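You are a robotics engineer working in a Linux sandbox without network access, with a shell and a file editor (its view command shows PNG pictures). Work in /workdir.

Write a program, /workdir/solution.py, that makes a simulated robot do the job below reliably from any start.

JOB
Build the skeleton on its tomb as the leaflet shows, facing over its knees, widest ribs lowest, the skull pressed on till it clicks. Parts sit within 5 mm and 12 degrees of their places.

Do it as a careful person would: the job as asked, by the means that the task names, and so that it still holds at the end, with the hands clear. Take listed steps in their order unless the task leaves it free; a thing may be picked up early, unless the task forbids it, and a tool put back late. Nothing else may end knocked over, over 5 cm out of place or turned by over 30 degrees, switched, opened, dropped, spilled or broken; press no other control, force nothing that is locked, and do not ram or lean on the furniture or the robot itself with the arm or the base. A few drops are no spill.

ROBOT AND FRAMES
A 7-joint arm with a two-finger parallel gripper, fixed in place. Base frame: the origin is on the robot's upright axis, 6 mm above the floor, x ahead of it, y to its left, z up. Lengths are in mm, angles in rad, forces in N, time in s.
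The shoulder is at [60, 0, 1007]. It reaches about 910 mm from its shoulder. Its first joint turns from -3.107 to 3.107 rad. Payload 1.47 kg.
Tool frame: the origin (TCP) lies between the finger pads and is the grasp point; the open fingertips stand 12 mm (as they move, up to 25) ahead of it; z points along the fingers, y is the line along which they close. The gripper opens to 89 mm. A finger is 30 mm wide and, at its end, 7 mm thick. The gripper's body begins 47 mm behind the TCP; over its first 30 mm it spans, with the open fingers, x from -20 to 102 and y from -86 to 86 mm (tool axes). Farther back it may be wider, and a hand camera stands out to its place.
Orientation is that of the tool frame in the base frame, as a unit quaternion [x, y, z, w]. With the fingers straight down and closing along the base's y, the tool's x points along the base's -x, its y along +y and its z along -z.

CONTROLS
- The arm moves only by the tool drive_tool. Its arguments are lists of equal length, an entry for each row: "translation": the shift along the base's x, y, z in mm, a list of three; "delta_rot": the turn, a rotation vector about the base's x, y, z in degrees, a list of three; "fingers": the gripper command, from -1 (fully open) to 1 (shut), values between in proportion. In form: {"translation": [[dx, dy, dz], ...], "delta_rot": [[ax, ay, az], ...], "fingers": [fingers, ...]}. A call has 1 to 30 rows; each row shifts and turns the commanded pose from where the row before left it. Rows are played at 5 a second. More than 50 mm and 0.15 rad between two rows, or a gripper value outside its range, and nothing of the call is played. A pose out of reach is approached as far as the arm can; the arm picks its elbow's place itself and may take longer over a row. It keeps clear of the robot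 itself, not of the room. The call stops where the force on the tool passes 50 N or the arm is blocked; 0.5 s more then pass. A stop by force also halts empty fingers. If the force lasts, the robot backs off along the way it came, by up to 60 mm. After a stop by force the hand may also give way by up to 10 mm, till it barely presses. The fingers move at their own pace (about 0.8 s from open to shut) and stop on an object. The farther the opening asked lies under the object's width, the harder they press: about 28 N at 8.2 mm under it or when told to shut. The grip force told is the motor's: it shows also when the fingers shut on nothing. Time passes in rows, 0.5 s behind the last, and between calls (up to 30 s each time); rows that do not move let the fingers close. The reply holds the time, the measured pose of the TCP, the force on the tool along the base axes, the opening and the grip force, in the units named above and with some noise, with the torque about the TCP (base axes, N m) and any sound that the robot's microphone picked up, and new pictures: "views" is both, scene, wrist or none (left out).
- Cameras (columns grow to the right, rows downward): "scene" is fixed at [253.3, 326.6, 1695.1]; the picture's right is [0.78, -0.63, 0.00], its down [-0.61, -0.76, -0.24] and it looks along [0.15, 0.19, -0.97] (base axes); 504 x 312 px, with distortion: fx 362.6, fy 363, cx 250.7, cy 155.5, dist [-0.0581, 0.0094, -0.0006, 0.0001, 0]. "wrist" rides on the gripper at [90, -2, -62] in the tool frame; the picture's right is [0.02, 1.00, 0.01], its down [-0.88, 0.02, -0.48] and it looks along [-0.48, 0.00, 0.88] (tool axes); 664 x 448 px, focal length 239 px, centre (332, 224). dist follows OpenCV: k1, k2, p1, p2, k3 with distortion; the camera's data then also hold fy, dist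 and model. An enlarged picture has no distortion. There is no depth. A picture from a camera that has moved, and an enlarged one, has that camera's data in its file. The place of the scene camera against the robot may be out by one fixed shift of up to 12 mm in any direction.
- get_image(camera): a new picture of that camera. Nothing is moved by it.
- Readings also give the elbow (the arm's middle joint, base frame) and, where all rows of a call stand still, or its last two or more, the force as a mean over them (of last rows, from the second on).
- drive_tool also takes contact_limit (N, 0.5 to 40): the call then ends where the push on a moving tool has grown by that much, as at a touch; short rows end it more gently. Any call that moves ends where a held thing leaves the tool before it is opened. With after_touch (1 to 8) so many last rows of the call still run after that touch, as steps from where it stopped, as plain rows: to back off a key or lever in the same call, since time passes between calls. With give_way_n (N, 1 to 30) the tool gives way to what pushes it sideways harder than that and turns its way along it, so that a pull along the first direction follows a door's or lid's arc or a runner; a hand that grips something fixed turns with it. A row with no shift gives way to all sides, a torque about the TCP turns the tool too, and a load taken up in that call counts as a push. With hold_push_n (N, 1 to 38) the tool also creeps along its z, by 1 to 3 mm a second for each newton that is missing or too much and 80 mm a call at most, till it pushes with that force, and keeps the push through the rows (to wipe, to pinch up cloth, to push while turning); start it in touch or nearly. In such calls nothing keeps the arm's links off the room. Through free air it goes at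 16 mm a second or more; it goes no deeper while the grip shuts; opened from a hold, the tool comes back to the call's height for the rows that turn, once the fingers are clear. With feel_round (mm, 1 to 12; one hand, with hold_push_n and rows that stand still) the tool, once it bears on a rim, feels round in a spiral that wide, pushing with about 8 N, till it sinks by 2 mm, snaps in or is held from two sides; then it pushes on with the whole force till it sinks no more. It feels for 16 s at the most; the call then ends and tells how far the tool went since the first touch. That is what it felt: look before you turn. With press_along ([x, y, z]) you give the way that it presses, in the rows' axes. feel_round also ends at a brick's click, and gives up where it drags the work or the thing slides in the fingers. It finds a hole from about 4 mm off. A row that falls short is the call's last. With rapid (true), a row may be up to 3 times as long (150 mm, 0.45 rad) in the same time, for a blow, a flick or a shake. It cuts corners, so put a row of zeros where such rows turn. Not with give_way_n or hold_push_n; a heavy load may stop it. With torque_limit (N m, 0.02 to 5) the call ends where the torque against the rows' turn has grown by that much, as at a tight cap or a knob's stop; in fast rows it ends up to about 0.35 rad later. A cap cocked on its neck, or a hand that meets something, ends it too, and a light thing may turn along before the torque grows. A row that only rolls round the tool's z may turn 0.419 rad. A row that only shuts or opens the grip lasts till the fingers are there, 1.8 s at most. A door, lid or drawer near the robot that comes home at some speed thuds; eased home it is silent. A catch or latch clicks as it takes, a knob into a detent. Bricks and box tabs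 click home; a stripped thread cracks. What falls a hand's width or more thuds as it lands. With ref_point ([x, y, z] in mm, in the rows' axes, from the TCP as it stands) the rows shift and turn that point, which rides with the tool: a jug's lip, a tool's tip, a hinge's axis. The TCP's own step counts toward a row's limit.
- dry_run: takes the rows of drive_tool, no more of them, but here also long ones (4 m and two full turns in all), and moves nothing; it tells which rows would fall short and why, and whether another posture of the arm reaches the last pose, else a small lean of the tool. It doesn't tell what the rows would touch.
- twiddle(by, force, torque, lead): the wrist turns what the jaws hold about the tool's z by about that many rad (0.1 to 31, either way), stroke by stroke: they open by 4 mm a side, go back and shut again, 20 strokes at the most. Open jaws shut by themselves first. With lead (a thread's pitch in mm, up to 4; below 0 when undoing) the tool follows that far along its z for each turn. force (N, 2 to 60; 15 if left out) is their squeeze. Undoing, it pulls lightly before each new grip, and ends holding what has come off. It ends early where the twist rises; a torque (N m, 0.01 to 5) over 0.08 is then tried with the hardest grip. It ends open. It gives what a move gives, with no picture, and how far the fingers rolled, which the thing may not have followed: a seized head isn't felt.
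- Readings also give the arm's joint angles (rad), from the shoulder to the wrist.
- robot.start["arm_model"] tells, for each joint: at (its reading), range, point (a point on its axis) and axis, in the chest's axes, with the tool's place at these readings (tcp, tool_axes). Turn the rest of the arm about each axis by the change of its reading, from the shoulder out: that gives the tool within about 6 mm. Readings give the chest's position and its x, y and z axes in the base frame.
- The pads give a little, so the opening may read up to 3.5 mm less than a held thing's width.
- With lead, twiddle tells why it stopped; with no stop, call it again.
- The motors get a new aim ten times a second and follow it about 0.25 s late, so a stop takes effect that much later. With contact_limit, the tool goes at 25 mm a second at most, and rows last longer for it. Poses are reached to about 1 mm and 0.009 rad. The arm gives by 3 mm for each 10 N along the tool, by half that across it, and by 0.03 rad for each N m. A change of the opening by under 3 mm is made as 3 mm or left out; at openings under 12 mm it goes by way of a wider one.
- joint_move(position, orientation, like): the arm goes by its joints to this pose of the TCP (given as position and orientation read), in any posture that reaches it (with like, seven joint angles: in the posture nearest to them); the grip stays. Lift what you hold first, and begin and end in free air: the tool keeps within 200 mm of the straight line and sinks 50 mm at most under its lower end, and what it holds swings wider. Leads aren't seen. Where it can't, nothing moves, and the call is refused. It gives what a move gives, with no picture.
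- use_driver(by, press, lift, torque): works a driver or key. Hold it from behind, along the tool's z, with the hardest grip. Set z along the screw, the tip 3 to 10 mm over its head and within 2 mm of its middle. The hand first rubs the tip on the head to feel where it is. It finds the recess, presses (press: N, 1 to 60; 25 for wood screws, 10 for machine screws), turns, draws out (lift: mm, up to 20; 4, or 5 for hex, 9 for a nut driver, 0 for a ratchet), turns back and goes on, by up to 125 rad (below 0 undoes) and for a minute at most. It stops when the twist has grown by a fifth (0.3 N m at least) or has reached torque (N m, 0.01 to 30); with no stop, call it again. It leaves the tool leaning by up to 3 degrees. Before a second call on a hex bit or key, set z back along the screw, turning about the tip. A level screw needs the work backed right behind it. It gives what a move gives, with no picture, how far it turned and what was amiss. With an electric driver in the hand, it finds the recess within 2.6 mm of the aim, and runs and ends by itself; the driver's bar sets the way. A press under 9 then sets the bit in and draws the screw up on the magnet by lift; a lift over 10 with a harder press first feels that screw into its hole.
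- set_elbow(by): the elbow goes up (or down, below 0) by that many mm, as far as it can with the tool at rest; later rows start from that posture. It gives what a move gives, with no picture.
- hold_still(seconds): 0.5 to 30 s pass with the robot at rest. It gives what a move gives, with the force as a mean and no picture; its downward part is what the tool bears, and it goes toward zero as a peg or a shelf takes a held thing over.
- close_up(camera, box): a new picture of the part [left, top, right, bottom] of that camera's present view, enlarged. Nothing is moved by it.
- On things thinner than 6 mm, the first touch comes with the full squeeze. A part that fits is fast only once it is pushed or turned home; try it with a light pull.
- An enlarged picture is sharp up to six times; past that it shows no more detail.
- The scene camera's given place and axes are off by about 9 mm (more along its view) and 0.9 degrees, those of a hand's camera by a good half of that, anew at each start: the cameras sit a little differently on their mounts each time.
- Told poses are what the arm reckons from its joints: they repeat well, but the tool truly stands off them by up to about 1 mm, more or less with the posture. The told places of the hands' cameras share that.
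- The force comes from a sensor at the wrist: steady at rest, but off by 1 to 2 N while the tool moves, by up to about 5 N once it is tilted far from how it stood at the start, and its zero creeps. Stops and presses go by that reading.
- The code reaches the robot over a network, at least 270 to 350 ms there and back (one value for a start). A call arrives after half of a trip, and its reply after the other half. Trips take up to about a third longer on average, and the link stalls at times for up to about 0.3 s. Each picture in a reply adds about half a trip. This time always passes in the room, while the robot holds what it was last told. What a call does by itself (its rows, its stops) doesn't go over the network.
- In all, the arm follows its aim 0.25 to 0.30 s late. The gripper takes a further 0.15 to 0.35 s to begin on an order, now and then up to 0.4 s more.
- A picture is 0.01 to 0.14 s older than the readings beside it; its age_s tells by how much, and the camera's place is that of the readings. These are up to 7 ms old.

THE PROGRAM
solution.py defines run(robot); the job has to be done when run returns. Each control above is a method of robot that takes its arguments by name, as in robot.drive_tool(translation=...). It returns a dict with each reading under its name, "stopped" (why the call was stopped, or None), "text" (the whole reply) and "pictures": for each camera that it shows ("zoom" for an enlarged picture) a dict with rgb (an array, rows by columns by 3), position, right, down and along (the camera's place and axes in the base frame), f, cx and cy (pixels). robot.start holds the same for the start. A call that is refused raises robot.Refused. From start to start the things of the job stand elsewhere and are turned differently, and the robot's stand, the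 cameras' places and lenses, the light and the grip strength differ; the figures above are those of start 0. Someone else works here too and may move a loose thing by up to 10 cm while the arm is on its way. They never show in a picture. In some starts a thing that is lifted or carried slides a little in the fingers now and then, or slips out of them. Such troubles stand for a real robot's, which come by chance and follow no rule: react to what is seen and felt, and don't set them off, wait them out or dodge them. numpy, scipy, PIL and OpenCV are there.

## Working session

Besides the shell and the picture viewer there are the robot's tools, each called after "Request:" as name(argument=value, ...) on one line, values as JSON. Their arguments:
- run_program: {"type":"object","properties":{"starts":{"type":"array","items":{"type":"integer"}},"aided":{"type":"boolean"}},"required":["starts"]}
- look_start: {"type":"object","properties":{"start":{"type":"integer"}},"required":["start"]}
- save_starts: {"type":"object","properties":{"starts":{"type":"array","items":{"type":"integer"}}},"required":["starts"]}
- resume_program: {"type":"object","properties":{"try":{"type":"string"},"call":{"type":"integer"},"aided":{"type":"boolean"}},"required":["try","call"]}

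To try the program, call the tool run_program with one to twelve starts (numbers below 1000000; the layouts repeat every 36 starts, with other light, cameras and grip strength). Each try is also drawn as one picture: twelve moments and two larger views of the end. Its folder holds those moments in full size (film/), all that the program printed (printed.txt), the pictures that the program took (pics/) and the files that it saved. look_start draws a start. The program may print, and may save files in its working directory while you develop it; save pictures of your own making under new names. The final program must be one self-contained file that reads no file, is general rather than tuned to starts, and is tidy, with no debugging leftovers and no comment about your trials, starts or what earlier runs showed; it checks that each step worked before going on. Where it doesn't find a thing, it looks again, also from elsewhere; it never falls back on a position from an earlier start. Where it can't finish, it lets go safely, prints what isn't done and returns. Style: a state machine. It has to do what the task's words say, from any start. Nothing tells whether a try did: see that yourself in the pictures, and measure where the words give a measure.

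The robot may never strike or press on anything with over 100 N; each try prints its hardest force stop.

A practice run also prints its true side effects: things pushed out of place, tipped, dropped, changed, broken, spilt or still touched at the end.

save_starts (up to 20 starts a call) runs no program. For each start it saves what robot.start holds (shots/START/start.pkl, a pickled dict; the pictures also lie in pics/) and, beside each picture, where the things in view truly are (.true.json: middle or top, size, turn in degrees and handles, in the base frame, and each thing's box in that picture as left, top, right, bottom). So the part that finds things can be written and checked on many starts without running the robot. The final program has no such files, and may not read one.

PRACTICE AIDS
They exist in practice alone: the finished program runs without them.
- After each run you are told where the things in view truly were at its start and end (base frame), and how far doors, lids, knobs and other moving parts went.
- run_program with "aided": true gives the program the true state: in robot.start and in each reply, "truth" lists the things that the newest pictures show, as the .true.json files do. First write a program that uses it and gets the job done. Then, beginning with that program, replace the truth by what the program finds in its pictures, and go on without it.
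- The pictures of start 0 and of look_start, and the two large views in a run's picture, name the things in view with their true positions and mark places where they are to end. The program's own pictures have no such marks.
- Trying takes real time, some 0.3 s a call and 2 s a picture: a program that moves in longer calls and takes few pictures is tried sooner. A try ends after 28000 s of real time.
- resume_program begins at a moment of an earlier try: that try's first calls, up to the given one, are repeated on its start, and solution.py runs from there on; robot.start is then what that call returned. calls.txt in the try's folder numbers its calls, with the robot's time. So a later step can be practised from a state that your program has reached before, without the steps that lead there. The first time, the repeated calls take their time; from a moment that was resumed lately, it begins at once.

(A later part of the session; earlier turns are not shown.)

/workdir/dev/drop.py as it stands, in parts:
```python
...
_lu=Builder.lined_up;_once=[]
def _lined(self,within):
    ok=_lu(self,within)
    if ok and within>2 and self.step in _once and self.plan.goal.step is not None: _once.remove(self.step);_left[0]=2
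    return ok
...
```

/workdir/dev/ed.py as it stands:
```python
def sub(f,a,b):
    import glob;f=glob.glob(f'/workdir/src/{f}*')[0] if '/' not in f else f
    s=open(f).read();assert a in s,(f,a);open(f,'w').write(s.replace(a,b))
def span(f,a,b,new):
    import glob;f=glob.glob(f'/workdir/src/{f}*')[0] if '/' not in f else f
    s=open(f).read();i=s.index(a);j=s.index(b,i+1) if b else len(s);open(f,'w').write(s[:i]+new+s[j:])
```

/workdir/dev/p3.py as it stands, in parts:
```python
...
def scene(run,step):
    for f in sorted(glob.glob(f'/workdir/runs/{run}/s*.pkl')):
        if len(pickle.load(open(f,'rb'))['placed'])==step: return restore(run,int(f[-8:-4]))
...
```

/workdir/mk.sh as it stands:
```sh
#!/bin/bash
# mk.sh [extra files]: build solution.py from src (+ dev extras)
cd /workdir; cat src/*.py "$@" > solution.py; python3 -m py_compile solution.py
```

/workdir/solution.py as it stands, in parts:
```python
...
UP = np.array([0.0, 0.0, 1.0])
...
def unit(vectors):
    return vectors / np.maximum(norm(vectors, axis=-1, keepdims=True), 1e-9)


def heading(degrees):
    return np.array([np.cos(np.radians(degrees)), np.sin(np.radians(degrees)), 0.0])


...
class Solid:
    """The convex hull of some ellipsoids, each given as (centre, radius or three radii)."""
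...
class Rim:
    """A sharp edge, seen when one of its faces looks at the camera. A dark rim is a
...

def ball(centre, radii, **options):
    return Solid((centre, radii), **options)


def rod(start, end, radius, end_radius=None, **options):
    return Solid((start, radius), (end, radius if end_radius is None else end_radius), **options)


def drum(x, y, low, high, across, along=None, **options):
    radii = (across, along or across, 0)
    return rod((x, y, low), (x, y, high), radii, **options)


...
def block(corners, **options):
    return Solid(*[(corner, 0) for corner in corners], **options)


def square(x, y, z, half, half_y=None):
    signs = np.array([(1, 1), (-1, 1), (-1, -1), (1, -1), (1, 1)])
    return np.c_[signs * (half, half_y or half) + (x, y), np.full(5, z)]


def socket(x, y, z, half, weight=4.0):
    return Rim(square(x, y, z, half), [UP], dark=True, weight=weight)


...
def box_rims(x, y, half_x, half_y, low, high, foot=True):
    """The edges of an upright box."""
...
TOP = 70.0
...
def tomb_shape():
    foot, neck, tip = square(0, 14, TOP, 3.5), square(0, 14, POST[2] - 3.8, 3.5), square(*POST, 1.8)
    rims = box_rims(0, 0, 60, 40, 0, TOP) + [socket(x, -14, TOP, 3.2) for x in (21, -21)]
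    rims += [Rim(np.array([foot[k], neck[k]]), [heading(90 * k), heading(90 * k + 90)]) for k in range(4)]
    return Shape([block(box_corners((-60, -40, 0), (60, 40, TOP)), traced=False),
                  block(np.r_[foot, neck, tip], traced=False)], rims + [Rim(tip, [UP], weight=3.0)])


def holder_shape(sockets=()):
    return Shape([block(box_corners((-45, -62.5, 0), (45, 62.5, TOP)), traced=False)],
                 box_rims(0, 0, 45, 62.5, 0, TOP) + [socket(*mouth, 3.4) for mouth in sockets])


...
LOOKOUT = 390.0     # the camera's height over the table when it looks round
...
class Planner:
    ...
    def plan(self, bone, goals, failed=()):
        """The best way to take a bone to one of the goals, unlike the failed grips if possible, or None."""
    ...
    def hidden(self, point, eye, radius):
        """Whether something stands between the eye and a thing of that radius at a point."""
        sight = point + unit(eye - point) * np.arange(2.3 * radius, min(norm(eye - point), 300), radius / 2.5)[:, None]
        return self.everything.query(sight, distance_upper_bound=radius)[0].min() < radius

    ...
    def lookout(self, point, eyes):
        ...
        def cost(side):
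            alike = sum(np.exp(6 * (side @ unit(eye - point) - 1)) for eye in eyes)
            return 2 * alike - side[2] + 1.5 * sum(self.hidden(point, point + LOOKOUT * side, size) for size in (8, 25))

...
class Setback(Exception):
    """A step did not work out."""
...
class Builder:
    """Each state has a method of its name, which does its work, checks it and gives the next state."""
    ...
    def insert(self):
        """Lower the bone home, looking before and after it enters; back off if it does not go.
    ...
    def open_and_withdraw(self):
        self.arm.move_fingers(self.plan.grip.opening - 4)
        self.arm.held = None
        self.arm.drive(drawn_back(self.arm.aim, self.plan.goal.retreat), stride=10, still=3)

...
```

```bash
cd /workdir && cat src/35_search.py; sed -n 1,36p src/20_shapes.py; sed -n 82,122p src/20_shapes.py
```

```text
# ---------------------------------------------------------------- finding things in pictures

def camera_correction(views):
    """How the camera truly sits against its told pose: the pose that makes the lines of
    sight to the same features in different views meet."""
    sift = cv2.SIFT_create(1500, contrastThreshold=0.02, enable_precise_upscale=True)
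    found = [sift.detectAndCompute(cv2.cvtColor(view.rgb, cv2.COLOR_RGB2GRAY), None) for view in views]
    rays = [view.rays([key.pt for key in keys]) @ view.camera[:3, :3] for view, (keys, _) in zip(views, found)]
    cameras, sights, blur = [], [], []
    for i, j in itertools.combinations(range(len(views)), 2):
        for best, second in cv2.BFMatcher().knnMatch(found[i][1], found[j][1], k=2):
            if best.distance < 0.72 * second.distance and norm(views[i].eye - views[j].eye) > 30:
                cameras.append((views[i].camera, views[j].camera))
                sights.append((rays[i][best.queryIdx], rays[j][best.trainIdx]))
                blur.append(np.hypot(found[i][0][best.queryIdx].size, found[j][0][best.trainIdx].size))
    cameras, sights = np.array(cameras), np.array(sights)
    weight = 1 / (0.4 + 40 * np.array(blur) / views[0].f)

    def correction(state):
        return pose(state[3:], Rotation.from_rotvec(state[:3] / 1000).as_matrix())

    def misses(state):
        """In mrad."""
        true = cameras @ correction(state)
        ways = np.einsum("nkij,nkj->nki", true[..., :3, :3], sights)
        normals = np.cross(np.diff(true[..., :3, 3], axis=1), ways)
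        return 1000 * (normals[:, 0] * ways[:, 1]).sum(1) / norm(normals, axis=(1, 2))

    state = np.zeros(6)
    for limit, softness in ((40, 6), (10, 2), (4, 0.6)):
        kept = np.abs(misses(state)) < limit
        state = least_squares(lambda s: np.r_[(misses(s) * weight)[kept], s / 100], state,
                              loss="cauchy", f_scale=softness).x
    return correction(state)


def tints(view):
    """Brightness, yellowness and redness of each pixel, as logarithms against the table, which
    is the bluest large surface. Not a number where the fingers are."""
    logs = np.log(cv2.GaussianBlur(view.rgb.astype(np.float32), (0, 0), 0.9) + 4)
    result = logs @ np.array([[1 / 3, 1 / 3, 1 / 3], [0.5, 0.5, -1], [1, -1, 0]], np.float32).T
    fingers = Shape([block(box_corners(*box)) for box in finger_boxes(view.opening)])
    result[cv2.dilate(view.fill(view.silhouettes(fingers, view.tool)), np.ones((9, 9), np.uint8)) > 0] = np.nan
    sample = result[::3, ::3].reshape(-1, 3)
    sample = sample[(sample[:, 0] > np.nanpercentile(sample[:, 0], 80) - 0.9) & (sample[:, 0] < np.log(240))]
    return result - np.median(sample[sample[:, 1] < np.percentile(sample[:, 1], 10) + 0.045], axis=0)


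def ramp(values, low, high):
    return np.clip((values - low) / (high - low), 0, 1)


def ivory(view):
    """How much each pixel looks like bone, from 0 to 1: yellowish or, in glare, brighter than the table
    near it or, where that is white as well, brighter than the shade round it."""
    bright, yellow, red = np.moveaxis(view.tints, 2, 0)

    def over(surround, f):
        coarse = cv2.resize(np.nan_to_num(bright), None, fx=f / view.f, fy=f / view.f, interpolation=cv2.INTER_AREA)
        return ramp(bright - cv2.resize(surround(coarse), bright.shape[::-1]), 0.05, 0.12)

    disc, light = cv2.getStructuringElement(cv2.MORPH_ELLIPSE, (13, 13)), view.rgb.max(2)
    glare = ramp(light, 165.0, 195.0) * over(lambda image: ndimage.percentile_filter(image, 75, 15), 60)
    white = ramp(light, 228.0, 245.0) * over(lambda image: cv2.morphologyEx(image, cv2.MORPH_OPEN, disc), 160)
    return (np.maximum.reduce([ramp(yellow, 0.04, 0.11), glare, white]) * ramp(red, 0.19, 0.13)
            * ramp(bright, -1.1, -0.7)).astype(np.float32)


def bare_table(view):
    """The pixels that show the table: smooth patches of its colour, not dark throughout."""
    tint = np.nan_to_num(view.tints, nan=-3.0)
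    bright, yellow, red = np.moveaxis(cv2.blur(tint, (3, 3)), 2, 0)
    smooth = np.hypot(*np.gradient(bright)) < 0.045
    patches, _ = ndimage.label(smooth & (np.abs(yellow) < 0.035) & (np.abs(red) < 0.035))
    lit = np.bincount(patches[bright > -0.3], minlength=patches.max() + 1) > 300
    return (lit[patches] & (patches > 0)).astype(np.float32)


class Chart:
    """A square grid on a level, onto which pictures are laid."""

    def __init__(self, middle, half, grain):
        self.middle, self.grain = np.array(middle, float), grain
        self.half = int(half / grain)
        self.size = 2 * self.half + 1
        self.grid = self.points(np.dstack(np.meshgrid(*[np.arange(self.size)] * 2)))

    def points(self, cells):
        flat = (np.asarray(cells, float) - self.half) * self.grain
        return self.middle + np.concatenate([flat, np.zeros_like(flat[..., :1])], -1)

    def cells(self, points):
        return (np.asarray(points) - self.middle)[..., :2] / self.grain + self.half

    def lay(self, view, image, above=0.0):
        pixels = view.project(self.grid + above * UP)[0].astype(np.float32)
        return cv2.remap(image, pixels, None, cv2.INTER_LINEAR, borderValue=(np.nan,) * 3)

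    def lay_ivory(self, view, others, above=0.0):
        """The colour of bone in each cell; not a number where the other things' points hide the cell."""
        pixels, depth = view.project(self.grid.reshape(-1, 3) + above * UP)
        layer = self.lay(view, view.ivory, above)
        layer.flat[pick(view.depths(others), pixels / 2) < depth + 3] = np.nan
        return layer

    def peak(self, values):
        return self.grid[np.unravel_index(values.argmax(), values.shape)]

    def hull(self, points):
        """The cells inside the convex hull of the points."""
        corners = cv2.convexHull(np.round(self.cells(points)).astype(np.int32))
        return cv2.fillConvexPoly(np.zeros((self.size, self.size), np.uint8), corners, 1) > 0

    def distances(self, points):
        """For each cell, how far it is from the nearest of the points, seen from above."""
        empty = np.ones((self.size, self.size), bool)
        x, y = np.clip(np.round(self.cells(points)), 0, self.size - 1).astype(int).T
        empty[y, x] = False
        return ndimage.distance_transform_edt(empty) * self.grain + (0 if len(x) else np.inf)


def known_mean(layers):
    """The mean over the layers that hold a number; a cell that few of them know counts less."""
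    return np.nansum(layers, 0) / np.maximum(np.isfinite(layers).sum(0), len(layers) / 2).astype(np.float32)


def table_level(views, middle):
    """The height at which the views agree best about the table's outline."""
    chart = Chart(middle, 450, 4.0)
    floors = [ramp(view.tints[..., 1], 0.1, 0.3) for view in views]

    def discord(above):
        layers = np.array([chart.lay(view, floor, above) for view, floor in zip(views, floors)])
        mean = known_mean(layers)
        rim = ndimage.distance_transform_edt(~ndimage.binary_opening(mean < 0.02, iterations=4)) < 10
        return np.nansum((layers - mean)[:, rim] ** 2) / rim.sum()

    return middle[2] + min(np.arange(-40.0, 41.0, 4.0), key=discord)


def find_box(shape, views, middle, scales, known=None):
    """Find the tomb or the holder by the rectangle of its top, or where it is known to have been.
    middle is a point on the table."""
    chart = Chart(middle, 450, 2.5)
    half = shape.solids[0].centres.max(0)[:2] / chart.grain
    guesses = [Body(shape, known.pose, known.scale, np.inf)] if known else []
    for scale in scales:
        layers = np.array([chart.lay(view, view.tints, TOP * scale) for view in views])
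        slope = (np.gradient(layers, axis=2) + 1j * np.gradient(layers, axis=1)) ** 2
        edges = known_mean(slope.sum(3) * (np.abs(slope).sum(3) + 0.03 ** 2) ** -1)
        wood = known_mean(ramp(layers[..., 2], 0.05, 0.15))
        maps = np.dstack([edges.real, edges.imag, 1 - wood if shape is TOMB else wood]).astype(np.float32)
        x, y = np.round(half * scale).astype(int)
        for yaw in range(0, 180, 4):
            warp = cv2.getRotationMatrix2D((chart.half, chart.half), yaw, 1.0)
            turned = cv2.warpAffine(maps, warp, maps.shape[:2])
            across = turned[..., :2] @ heading(2 * yaw)[:2].astype(np.float32)
            ends = np.sqrt(np.maximum(cv2.blur(across, (2, 2 * y)), 0))
            sides = np.sqrt(np.maximum(cv2.blur(-across, (2 * x, 2)), 0))
            score = sum(np.roll(ends, way * x, 1) + np.roll(sides, way * y, 0) for way in (1, -1))
            score *= cv2.blur(turned[..., 2], (2 * x, 2 * y))
            _, best, _, cell = cv2.minMaxLoc(score)
            place = chart.points(cv2.invertAffineTransform(warp) @ (*cell, 1))
            guesses.append(Body(shape, standing(place, yaw), scale, best))
    fits = [fit(guess.at(guess.pose @ turn("z", back)), views, (4, 4, 5, 0, 0, 4, 0.03), 6.0)
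            for guess in distinct(guesses, 3, 15, 20) for back in (0, 180)]
    return max(fits, key=lambda body: body.score)


def distinct(bodies, count, apart, angle):
    """The bodies with the best scores, leaving out those that lie much like a better one."""
    kept = []
    for body in sorted(bodies, key=lambda body: -body.score):
        if not any(alike(body.pose, other.pose, apart, angle) for other in kept):
            kept.append(body)
        if len(kept) == count:
            break
    return kept


def resting(body, attitude, spot):
    """The pose of a body that rests, in an attitude, on a spot."""
    points = body.at(attitude).skin()
    return pose(spot - (*points[:, :2].mean(0), points[:, 2].min())) @ attitude


def coverage(body, views):
    """The share of a body's image that has the colour of bone."""
    points = body.skin()[::3]
    shares = np.concatenate([pick(view.ivory, view.project(points[view.shows(points)])[0]) for view in views])
    return np.nansum(shares) / max(np.isfinite(shares).sum(), 1)


def likeness(body, views, chart, layers, slack):
    """Slide a body over the charted views by up to slack cells, to where bone colour fills it best."""
    size = chart.size - 2 * slack
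    score = 0

    def paint(view, loops):
        mask = np.zeros((size, size), np.uint8)
        for loop in loops:
            cells = chart.cells(view.cast(loop, chart.middle[2]))
            cv2.fillConvexPoly(mask, cv2.convexHull(np.round(cells - slack).astype(np.int32)), 1)
        return mask

    frame = body.frame
    for view, layer in zip(views, layers):
        eye = apply(inv(frame), view.eye)
        whole = paint(view, [apply(frame, points) for points in body.shape.grazing_points(eye)])
        dark = paint(view, [apply(frame, rim.points) for rim in body.shape.rims if rim.painted and rim.faces_eye(eye)])
        no_bone = cv2.dilate(whole, np.ones((7, 7), np.uint8)) - whole + 2.0 * dark
        pattern = (whole > dark) / max(whole.sum() - dark.sum(), 1) - no_bone / no_bone.sum()
        score = score + cv2.matchTemplate(layer, pattern.astype(np.float32), cv2.TM_CCORR) / len(views)
    _, best, _, cell = cv2.minMaxLoc(score)
    return Body(body.shape, shift(*(np.array(cell) - slack) * chart.grain) @ body.pose, body.scale, best)


def recognise(kind, views, spot, scale, fallen, others):
    """The best fit of a kind of bone that lies on the level of a spot, near it."""
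    slack = int(max(36, scale * kind.radius + 4))
    chart = Chart(spot + 8 * UP, 2 * slack + 16, 1.0)
    visible = [chart.lay_ivory(view, others) for view in views]
    layers = np.nan_to_num(visible, nan=0.3)
    bone = Body(kind, np.eye(4), scale)
    guesses = [likeness(bone.at(resting(bone, attitude, spot)), views, chart, layers, slack)
               for attitude in kind.attitudes(fallen)]
    guesses = [likeness(guess.at(turn_about(guess.middle, yaw * UP) @ guess.pose), views, chart, layers, 3)
               for guess in distinct(guesses, 10 if fallen else 5, 6, 20) for yaw in (-5, 0, 5)]
    guesses = distinct(guesses, 10 if fallen else 5, 6, 20)
    spread = (4, 4, 2, 15, 15, 15, 0) if fallen else (4, 4, 0.1, 0, 0, 15, 0)
    fits = [fit(guess, views, spread, 5.0, others, pivot=guess.middle)
            for guess in guesses if guess.score > max(0.15, guesses[0].score - 0.15)]
    if not fits:
        return Body(kind, guesses[0].pose, scale)
    best = max(fits, key=lambda body: body.score)
    best = fit(best, views, spread, 2.0, others, pivot=best.middle)
    unlike, like = (0.45, 0.7) if kind is VERTEBRA else (0.05, 0.3)
    shown = np.mean([np.isfinite(pick(layer, chart.cells(view.cast(best.skin(), chart.middle[2]))))
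                     for view, layer in zip(views, visible)])
    best.score *= ramp(likeness(best, views, chart, layers, 1).score / max(shown, 0.5), unlike, like)
    return best


# ---------------------------------------------------------------- shapes

class Solid:
    """The convex hull of some ellipsoids, each given as (centre, radius or three radii)."""

    def __init__(self, *ellipsoids, traced=True):
        self.centres = np.array([centre for centre, _ in ellipsoids], float)
        self.radii = np.maximum([np.ones(3) * radii for _, radii in ellipsoids], 0.01)
        self.traced = traced

    def skin(self, spacing):
        """Points all over the surface."""
        ways = unit(np.array([w for w in itertools.product(range(-2, 3), repeat=3) if any(w)], float))
        cloud = (self.centres + self.radii * ways[:, None]).reshape(-1, 3)
        points = []
        for corners in cloud[ConvexHull(cloud).simplices]:
            steps = int(np.ceil(norm(corners - np.roll(corners, 1, 0), axis=1).max() / spacing * 1.5))
            i, j = np.triu_indices(steps + 1)
            points.append(np.c_[i, j - i, steps - j] @ corners / steps)
        return np.vstack(points)


@dataclass
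class Rim:
    """A sharp edge, seen when one of its faces looks at the camera. A dark rim is a
    closed loop round something dark, anticlockwise as seen from outside."""
    points: np.ndarray
    faces: list
    dark: bool = False
    weight: float = 1.0
    painted: bool = False

    def faces_eye(self, eye):
        return (np.array(self.faces) @ unit(eye - self.points.mean(0))).max() > (0.3 if self.dark else 0.03)



def block(corners, **options):
    return Solid(*[(corner, 0) for corner in corners], **options)


def square(x, y, z, half, half_y=None):
    signs = np.array([(1, 1), (-1, 1), (-1, -1), (1, -1), (1, 1)])
    return np.c_[signs * (half, half_y or half) + (x, y), np.full(5, z)]


def socket(x, y, z, half, weight=4.0):
    return Rim(square(x, y, z, half), [UP], dark=True, weight=weight)


def bore(x, height, half):
    """Both mouths of a square hole that goes right through."""
    return [socket(x, 0, height, half), Rim(square(x, 0, 0, half)[::-1], [-UP], dark=True, weight=4.0)]


def dark_oval(centre, radii, yaw, pitch):
    frame = standing(centre, yaw) @ turn("x", 90 + pitch)
    loop = np.c_[circle(24) * radii, np.zeros(24)]
    return Rim(apply(frame, np.r_[loop, loop[:1]]), [frame[:3, 2]], dark=True, weight=1.5, painted=True)


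def arc(x, y, z, radius, start=0, end=360):
    return Rim(np.array([(x, y, z) + radius * heading(a) for a in np.linspace(start, end, 41)]), [UP])


def box_rims(x, y, half_x, half_y, low, high, foot=True):
    """The edges of an upright box."""
    top, bottom = square(x, y, high, half_x, half_y), square(x, y, low, half_x, half_y)
    rims = []
    for k in range(4):
        side, before = heading(90 * k + 90), heading(90 * k)
        rims += [Rim(top[k:k + 2], [UP]), Rim(np.array([top[k], bottom[k]]), [side, before])]
        if foot:
            rims.append(Rim(bottom[k:k + 2], [side], weight=0.3))
    return rims
```

```bash
cd /workdir && grep -n "traced=\|foot=\|weight=" src/*.py | cut -c1-150; python3 - <<'E'
import sys;sys.path.insert(0,'dev')
from ed import *
sub('20','''def ball(centre, radii, **options):
    return Solid((centre, radii), **options)''','''def ball(centre, radii):
    return Solid((centre, radii))''')
sub('20','''def rod(start, end, radius, end_radius=None, **options):
    return Solid((start, radius), (end, radius if end_radius is None else end_radius), **options)''','''def rod(start, end, radius, end_radius=None):
    return Solid((start, radius), (end, radius if end_radius is None else end_radius))''')
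sub('20','''def drum(x, y, low, high, across, along=None, **options):
    radii = (across, along or across, 0)
    return rod((x, y, low), (x, y, high), radii, **options)''','''def drum(x, y, low, high, across, along=None):
    return rod((x, y, low), (x, y, high), (across, along or across, 0))''')
sub('20','''def block(corners, **options):
    return Solid(*[(corner, 0) for corner in corners], **options)''','''def block(corners, traced=True):
    return Solid(*[(corner, 0) for corner in corners], traced=traced)''')
sub('20','''def socket(x, y, z, half, weight=4.0):
    return Rim(square(x, y, z, half), [UP], dark=True, weight=weight)''','''def socket(x, y, z, half):
    return Rim(square(x, y, z, half), [UP], dark=True, weight=4.0)''')
span('20','def box_rims','    return rims','''def box_rims(half_x, half_y, height):
    """The edges of a box that stands on the origin."""
    top, bottom = square(0, 0, height, half_x, half_y), square(0, 0, 0, half_x, half_y)
    rims = []
    for k in range(4):
        side, before = heading(90 * k + 90), heading(90 * k)
        rims += [Rim(top[k:k + 2], [UP]), Rim(np.array([top[k], bottom[k]]), [side, before]),
                 Rim(bottom[k:k + 2], [side], weight=0.3)]
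''')
sub('22','box_rims(0, 0, 60, 40, 0, TOP)','box_rims(60, 40, TOP)')
sub('22','box_rims(0, 0, 45, 62.5, 0, TOP)','box_rims(45, 62.5, TOP)')
sub('45','''            alike = sum(np.exp(6 * (side @ unit(eye - point) - 1)) for eye in eyes)
            return 2 * alike - side[2] + 1.5 * sum(self.hidden(point, point + LOOKOUT * side, size) for size in (8, 25))''','''            repeats = sum(np.exp(6 * (side @ unit(eye - point) - 1)) for eye in eyes)
            blocked = sum(self.hidden(point, point + LOOKOUT * side, size) for size in (8, 25))
            return 2 * repeats + 1.5 * blocked - side[2]''')
sub('/workdir/dev/drop.py','def _lined(self,within):\n    ok=_lu(self,within)','def _lined(self,spot,within):\n    ok=_lu(self,spot,within)')
E
grep -n "box_rims" src/*.py | cut -c1-120
cat > dev/twin.py <<'E'


# ======== practice only: forget a bone before it is taken and again once it is in place
_fa={3,4,5};_fr={2,3,4,5,6,7,8}
_app=Builder.approach
def _app2(self):
    if self.step in _fa:
        _fa.remove(self.step);self.scene.loose.remove(self.plan.bone);raise Setback('INJECTED forget')
    return _app(self)
Builder.approach=_app2
_rel=Builder.release
def _rel2(self):
    if self.step in _fr:
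        _fr.remove(self.step);self.open_and_withdraw();raise Setback('INJECTED unseen')
    return _rel(self)
Builder.release=_rel2
E
awk 'length>120' src/*.py; ./mk.sh dev/dbg.py dev/twin.py; python3 -m pyflakes solution.py 2>&1 | head
```

```text
src/20_shapes.py:6:    def __init__(self, *ellipsoids, traced=True):
src/20_shapes.py:92:def socket(x, y, z, half, weight=4.0):
src/20_shapes.py:93:    return Rim(square(x, y, z, half), [UP], dark=True, weight=weight)
src/20_shapes.py:98:    return [socket(x, 0, height, half), Rim(square(x, 0, 0, half)[::-1], [-UP], dark=True, weight=4.0)]
src/20_shapes.py:104:    return Rim(apply(frame, np.r_[loop, loop[:1]]), [frame[:3, 2]], dark=True, weight=1.5, painted=True)
src/20_shapes.py:111:def box_rims(x, y, half_x, half_y, low, high, foot=True):
src/20_shapes.py:119:            rims.append(Rim(bottom[k:k + 2], [side], weight=0.3))
src/22_kit.py:17:    return Shape([block(box_corners((-60, -40, 0), (60, 40, TOP)), traced=False),
src/22_kit.py:18:                  block(np.r_[foot, neck, tip], traced=False)], rims + [Rim(tip, [UP], weight=3.0)])
src/22_kit.py:22:    return Shape([block(box_corners((-45, -62.5, 0), (45, 62.5, TOP)), traced=False)],
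src/20_shapes.py:110:def box_rims(half_x, half_y, height):
src/22_kit.py:15:    rims = box_rims(60, 40, TOP) + [socket(x, -14, TOP, 3.2) for x in (21, -21)]
src/22_kit.py:23:                 box_rims(45, 62.5, TOP) + [socket(*mouth, 3.4) for mouth in sockets])
python3.13: No module named pyflakes
```

Request:
run_program(starts=[110,112], aided=true)

```text
start 110: the program ran to its end; ended at 2136 s after 1157 calls; force stops 0; side effects: none; picture: runs/053_start110/film.png
truly, at the start (base frame, mm): stone tomb middle [643.0, 305.0, 822.0], turned 115.0 degrees; pelvis middle [322.0, 293.0, 740.0], turned -85.0 degrees; vertebra middle [378.0, 208.0, 736.0], turned -139.0 degrees; vertebra middle [484.0, 290.0, 736.0], turned 13.0 degrees; wide rib ring middle [481.0, 104.0, 737.0], turned -108.0 degrees; middle rib ring middle [553.0, 173.0, 737.0], turned 52.0 degrees; narrow rib ring middle [423.0, 180.0, 737.0], turned 141.0 degrees; shoulder bone middle [706.0, 233.0, 737.0], turned -156.0 degrees; skeleton leg middle [307.0, 410.0, 776.0], turned -31.0 degrees; skeleton arm middle [365.0, 468.0, 829.0], turned -31.0 degrees; skeleton leg middle [349.0, 385.0, 776.0], turned -31.0 degrees; skeleton arm middle [388.0, 507.0, 829.0], turned -31.0 degrees; skull middle [411.0, 334.0, 754.0], turned -155.0 degrees; limb holder middle [368.0, 466.0, 766.0], turned -31.0 degrees; pumpkin knob middle [337.0, 606.0, 745.0], turned 147.0 degrees
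truly, at the end (base frame, mm): stone tomb middle [643.0, 305.0, 822.0], turned 115.0 degrees; pelvis middle [630.0, 299.0, 813.0], turned -65.0 degrees; wide rib ring middle [643.0, 305.0, 853.0], turned 115.0 degrees; middle rib ring middle [642.0, 305.0, 867.0], turned 115.0 degrees; narrow rib ring middle [641.0, 304.0, 882.0], turned 115.0 degrees; shoulder bone middle [630.0, 299.0, 896.0], turned 115.0 degrees; skeleton leg middle [696.0, 306.0, 776.0], turned 115.0 degrees; skeleton arm middle [605.0, 352.0, 929.0], turned 115.0 degrees; skeleton leg middle [678.0, 345.0, 776.0], turned 115.0 degrees; skeleton arm middle [655.0, 247.0, 929.0], turned -65.0 degrees; skull middle [633.0, 300.0, 927.0], turned 116.0 degrees; skeleton leaflet middle [709.0, 526.0, 860.0], turned -52.0 degrees; limb holder middle [369.0, 467.0, 766.0], turned -31.0 degrees; pumpkin knob middle [337.0, 606.0, 745.0], turned 147.0 degrees; lantern roof middle [441.0, 753.0, 762.0], turned -62.0 degrees; battery candle middle [334.0, 716.0, 767.0], turned 132.0 degrees
RELEASE: INJECTED unseen
APPROACH: INJECTED forget
GRIP: the fingers did not close on the vertebra
RELEASE: INJECTED unseen
APPROACH: INJECTED forget
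RELEASE: INJECTED unseen
APPROACH: INJECTED forget
RELEASE: INJECTED unseen
RELEASE: INJECTED unseen
RELEASE: INJECTED unseen
RELEASE: INJECTED unseen
All bones are on the tomb and the skull has clicked.

start 112: the program ran to its end; ended at 1833 s after 962 calls; force stops 0; side effects: none; picture: runs/053_start112/film.png
truly, at the start (base frame, mm): stone tomb middle [538.0, 410.0, 825.0], turned -133.0 degrees; pelvis middle [430.0, 385.0, 742.0], turned 145.0 degrees; vertebra middle [668.0, 336.0, 737.0], turned -43.0 degrees; vertebra middle [440.0, 516.0, 737.0], turned -163.0 degrees; wide rib ring middle [384.0, 321.0, 739.0], turned 132.0 degrees; middle rib ring middle [439.0, 216.0, 739.0], turned -120.0 degrees; narrow rib ring middle [274.0, 495.0, 739.0], turned 106.0 degrees; shoulder bone middle [473.0, 295.0, 739.0], turned -49.0 degrees; skeleton leg middle [336.0, 574.0, 778.0], turned -52.0 degrees; skeleton arm middle [413.0, 607.0, 832.0], turned -52.0 degrees; skeleton leg middle [367.0, 534.0, 778.0], turned -52.0 degrees; skeleton arm middle [449.0, 636.0, 832.0], turned -52.0 degrees; skull middle [220.0, 596.0, 756.0], turned 143.0 degrees
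truly, at the end (base frame, mm): stone tomb middle [538.0, 410.0, 825.0], turned -133.0 degrees; pelvis middle [549.0, 400.0, 816.0], turned -133.0 degrees; vertebra middle [549.0, 400.0, 843.0], turned -133.0 degrees; vertebra middle [549.0, 400.0, 832.0], turned 47.0 degrees; wide rib ring middle [538.0, 410.0, 856.0], turned -133.0 degrees; middle rib ring middle [539.0, 410.0, 871.0], turned -134.0 degrees; narrow rib ring middle [540.0, 408.0, 885.0], turned -133.0 degrees; shoulder bone middle [549.0, 399.0, 900.0], turned -134.0 degrees; skeleton leg middle [517.0, 460.0, 779.0], turned -133.0 degrees; skeleton arm middle [589.0, 442.0, 933.0], turned 46.0 degrees; skeleton leg middle [487.0, 428.0, 779.0], turned -133.0 degrees; skeleton arm middle [508.0, 357.0, 933.0], turned -134.0 degrees; skull middle [547.0, 402.0, 932.0], turned -134.0 degrees; skeleton leaflet middle [705.0, 638.0, 872.0], turned -41.0 degrees
RELEASE: INJECTED unseen
APPROACH: INJECTED forget
RELEASE: INJECTED unseen
APPROACH: INJECTED forget
RELEASE: INJECTED unseen
APPROACH: INJECTED forget
RELEASE: INJECTED unseen
RELEASE: INJECTED unseen
RELEASE: INJECTED unseen
RELEASE: INJECTED unseen
All bones are on the tomb and the skull has clicked.
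```

```bash
cd /workdir && for r in 110 112; do grep "see_place [pvwmns]\|!!" runs/053_start$r/log.txt | sed 's/ d \[.*//; s/   fit#[0-9]* see_place //' | awk '/!!/{printf "\n%s: ",$0;next}{printf "%s ",($1==p?$NF:$0);p=$1}'; done; echo; ./mk.sh dev/dbg.py; df -h /workdir | tail -1
```

```text
pelvis 0.51 0.50 0.51 vertebra 0.34 0.33 0.31 
  !! Setback('the fingers did not close on the vertebra'): 0.41 0.37 0.36 0.64 0.65 0.63 0.40 0.40 0.37 0.62 0.61 0.61 0.62 0.63 0.63 0.55 0.56 0.54 wide rib ring 0.19 0.24 0.21 0.69 0.70 0.69 middle rib ring 0.67 0.66 0.66 narrow rib ring 0.87 0.87 0.87 shoulder bone 0.96 0.96 0.96 0.70 0.70 0.72 skull 0.81 0.81 0.81 pelvis 0.72 0.73 0.72 vertebra 0.33 0.38 0.34 0.68 0.69 0.69 0.36 0.37 0.42 0.71 0.70 0.71 0.76 0.76 0.76 0.48 0.52 0.48 wide rib ring 0.17 0.18 0.19 0.73 0.73 0.73 middle rib ring 0.85 0.85 0.85 narrow rib ring 0.85 0.85 0.85 shoulder bone 0.86 0.86 0.86 0.66 0.60 0.66 skull 0.93 0.93 0.93 
/dev/vda        252G   26G   56G  32% /
```

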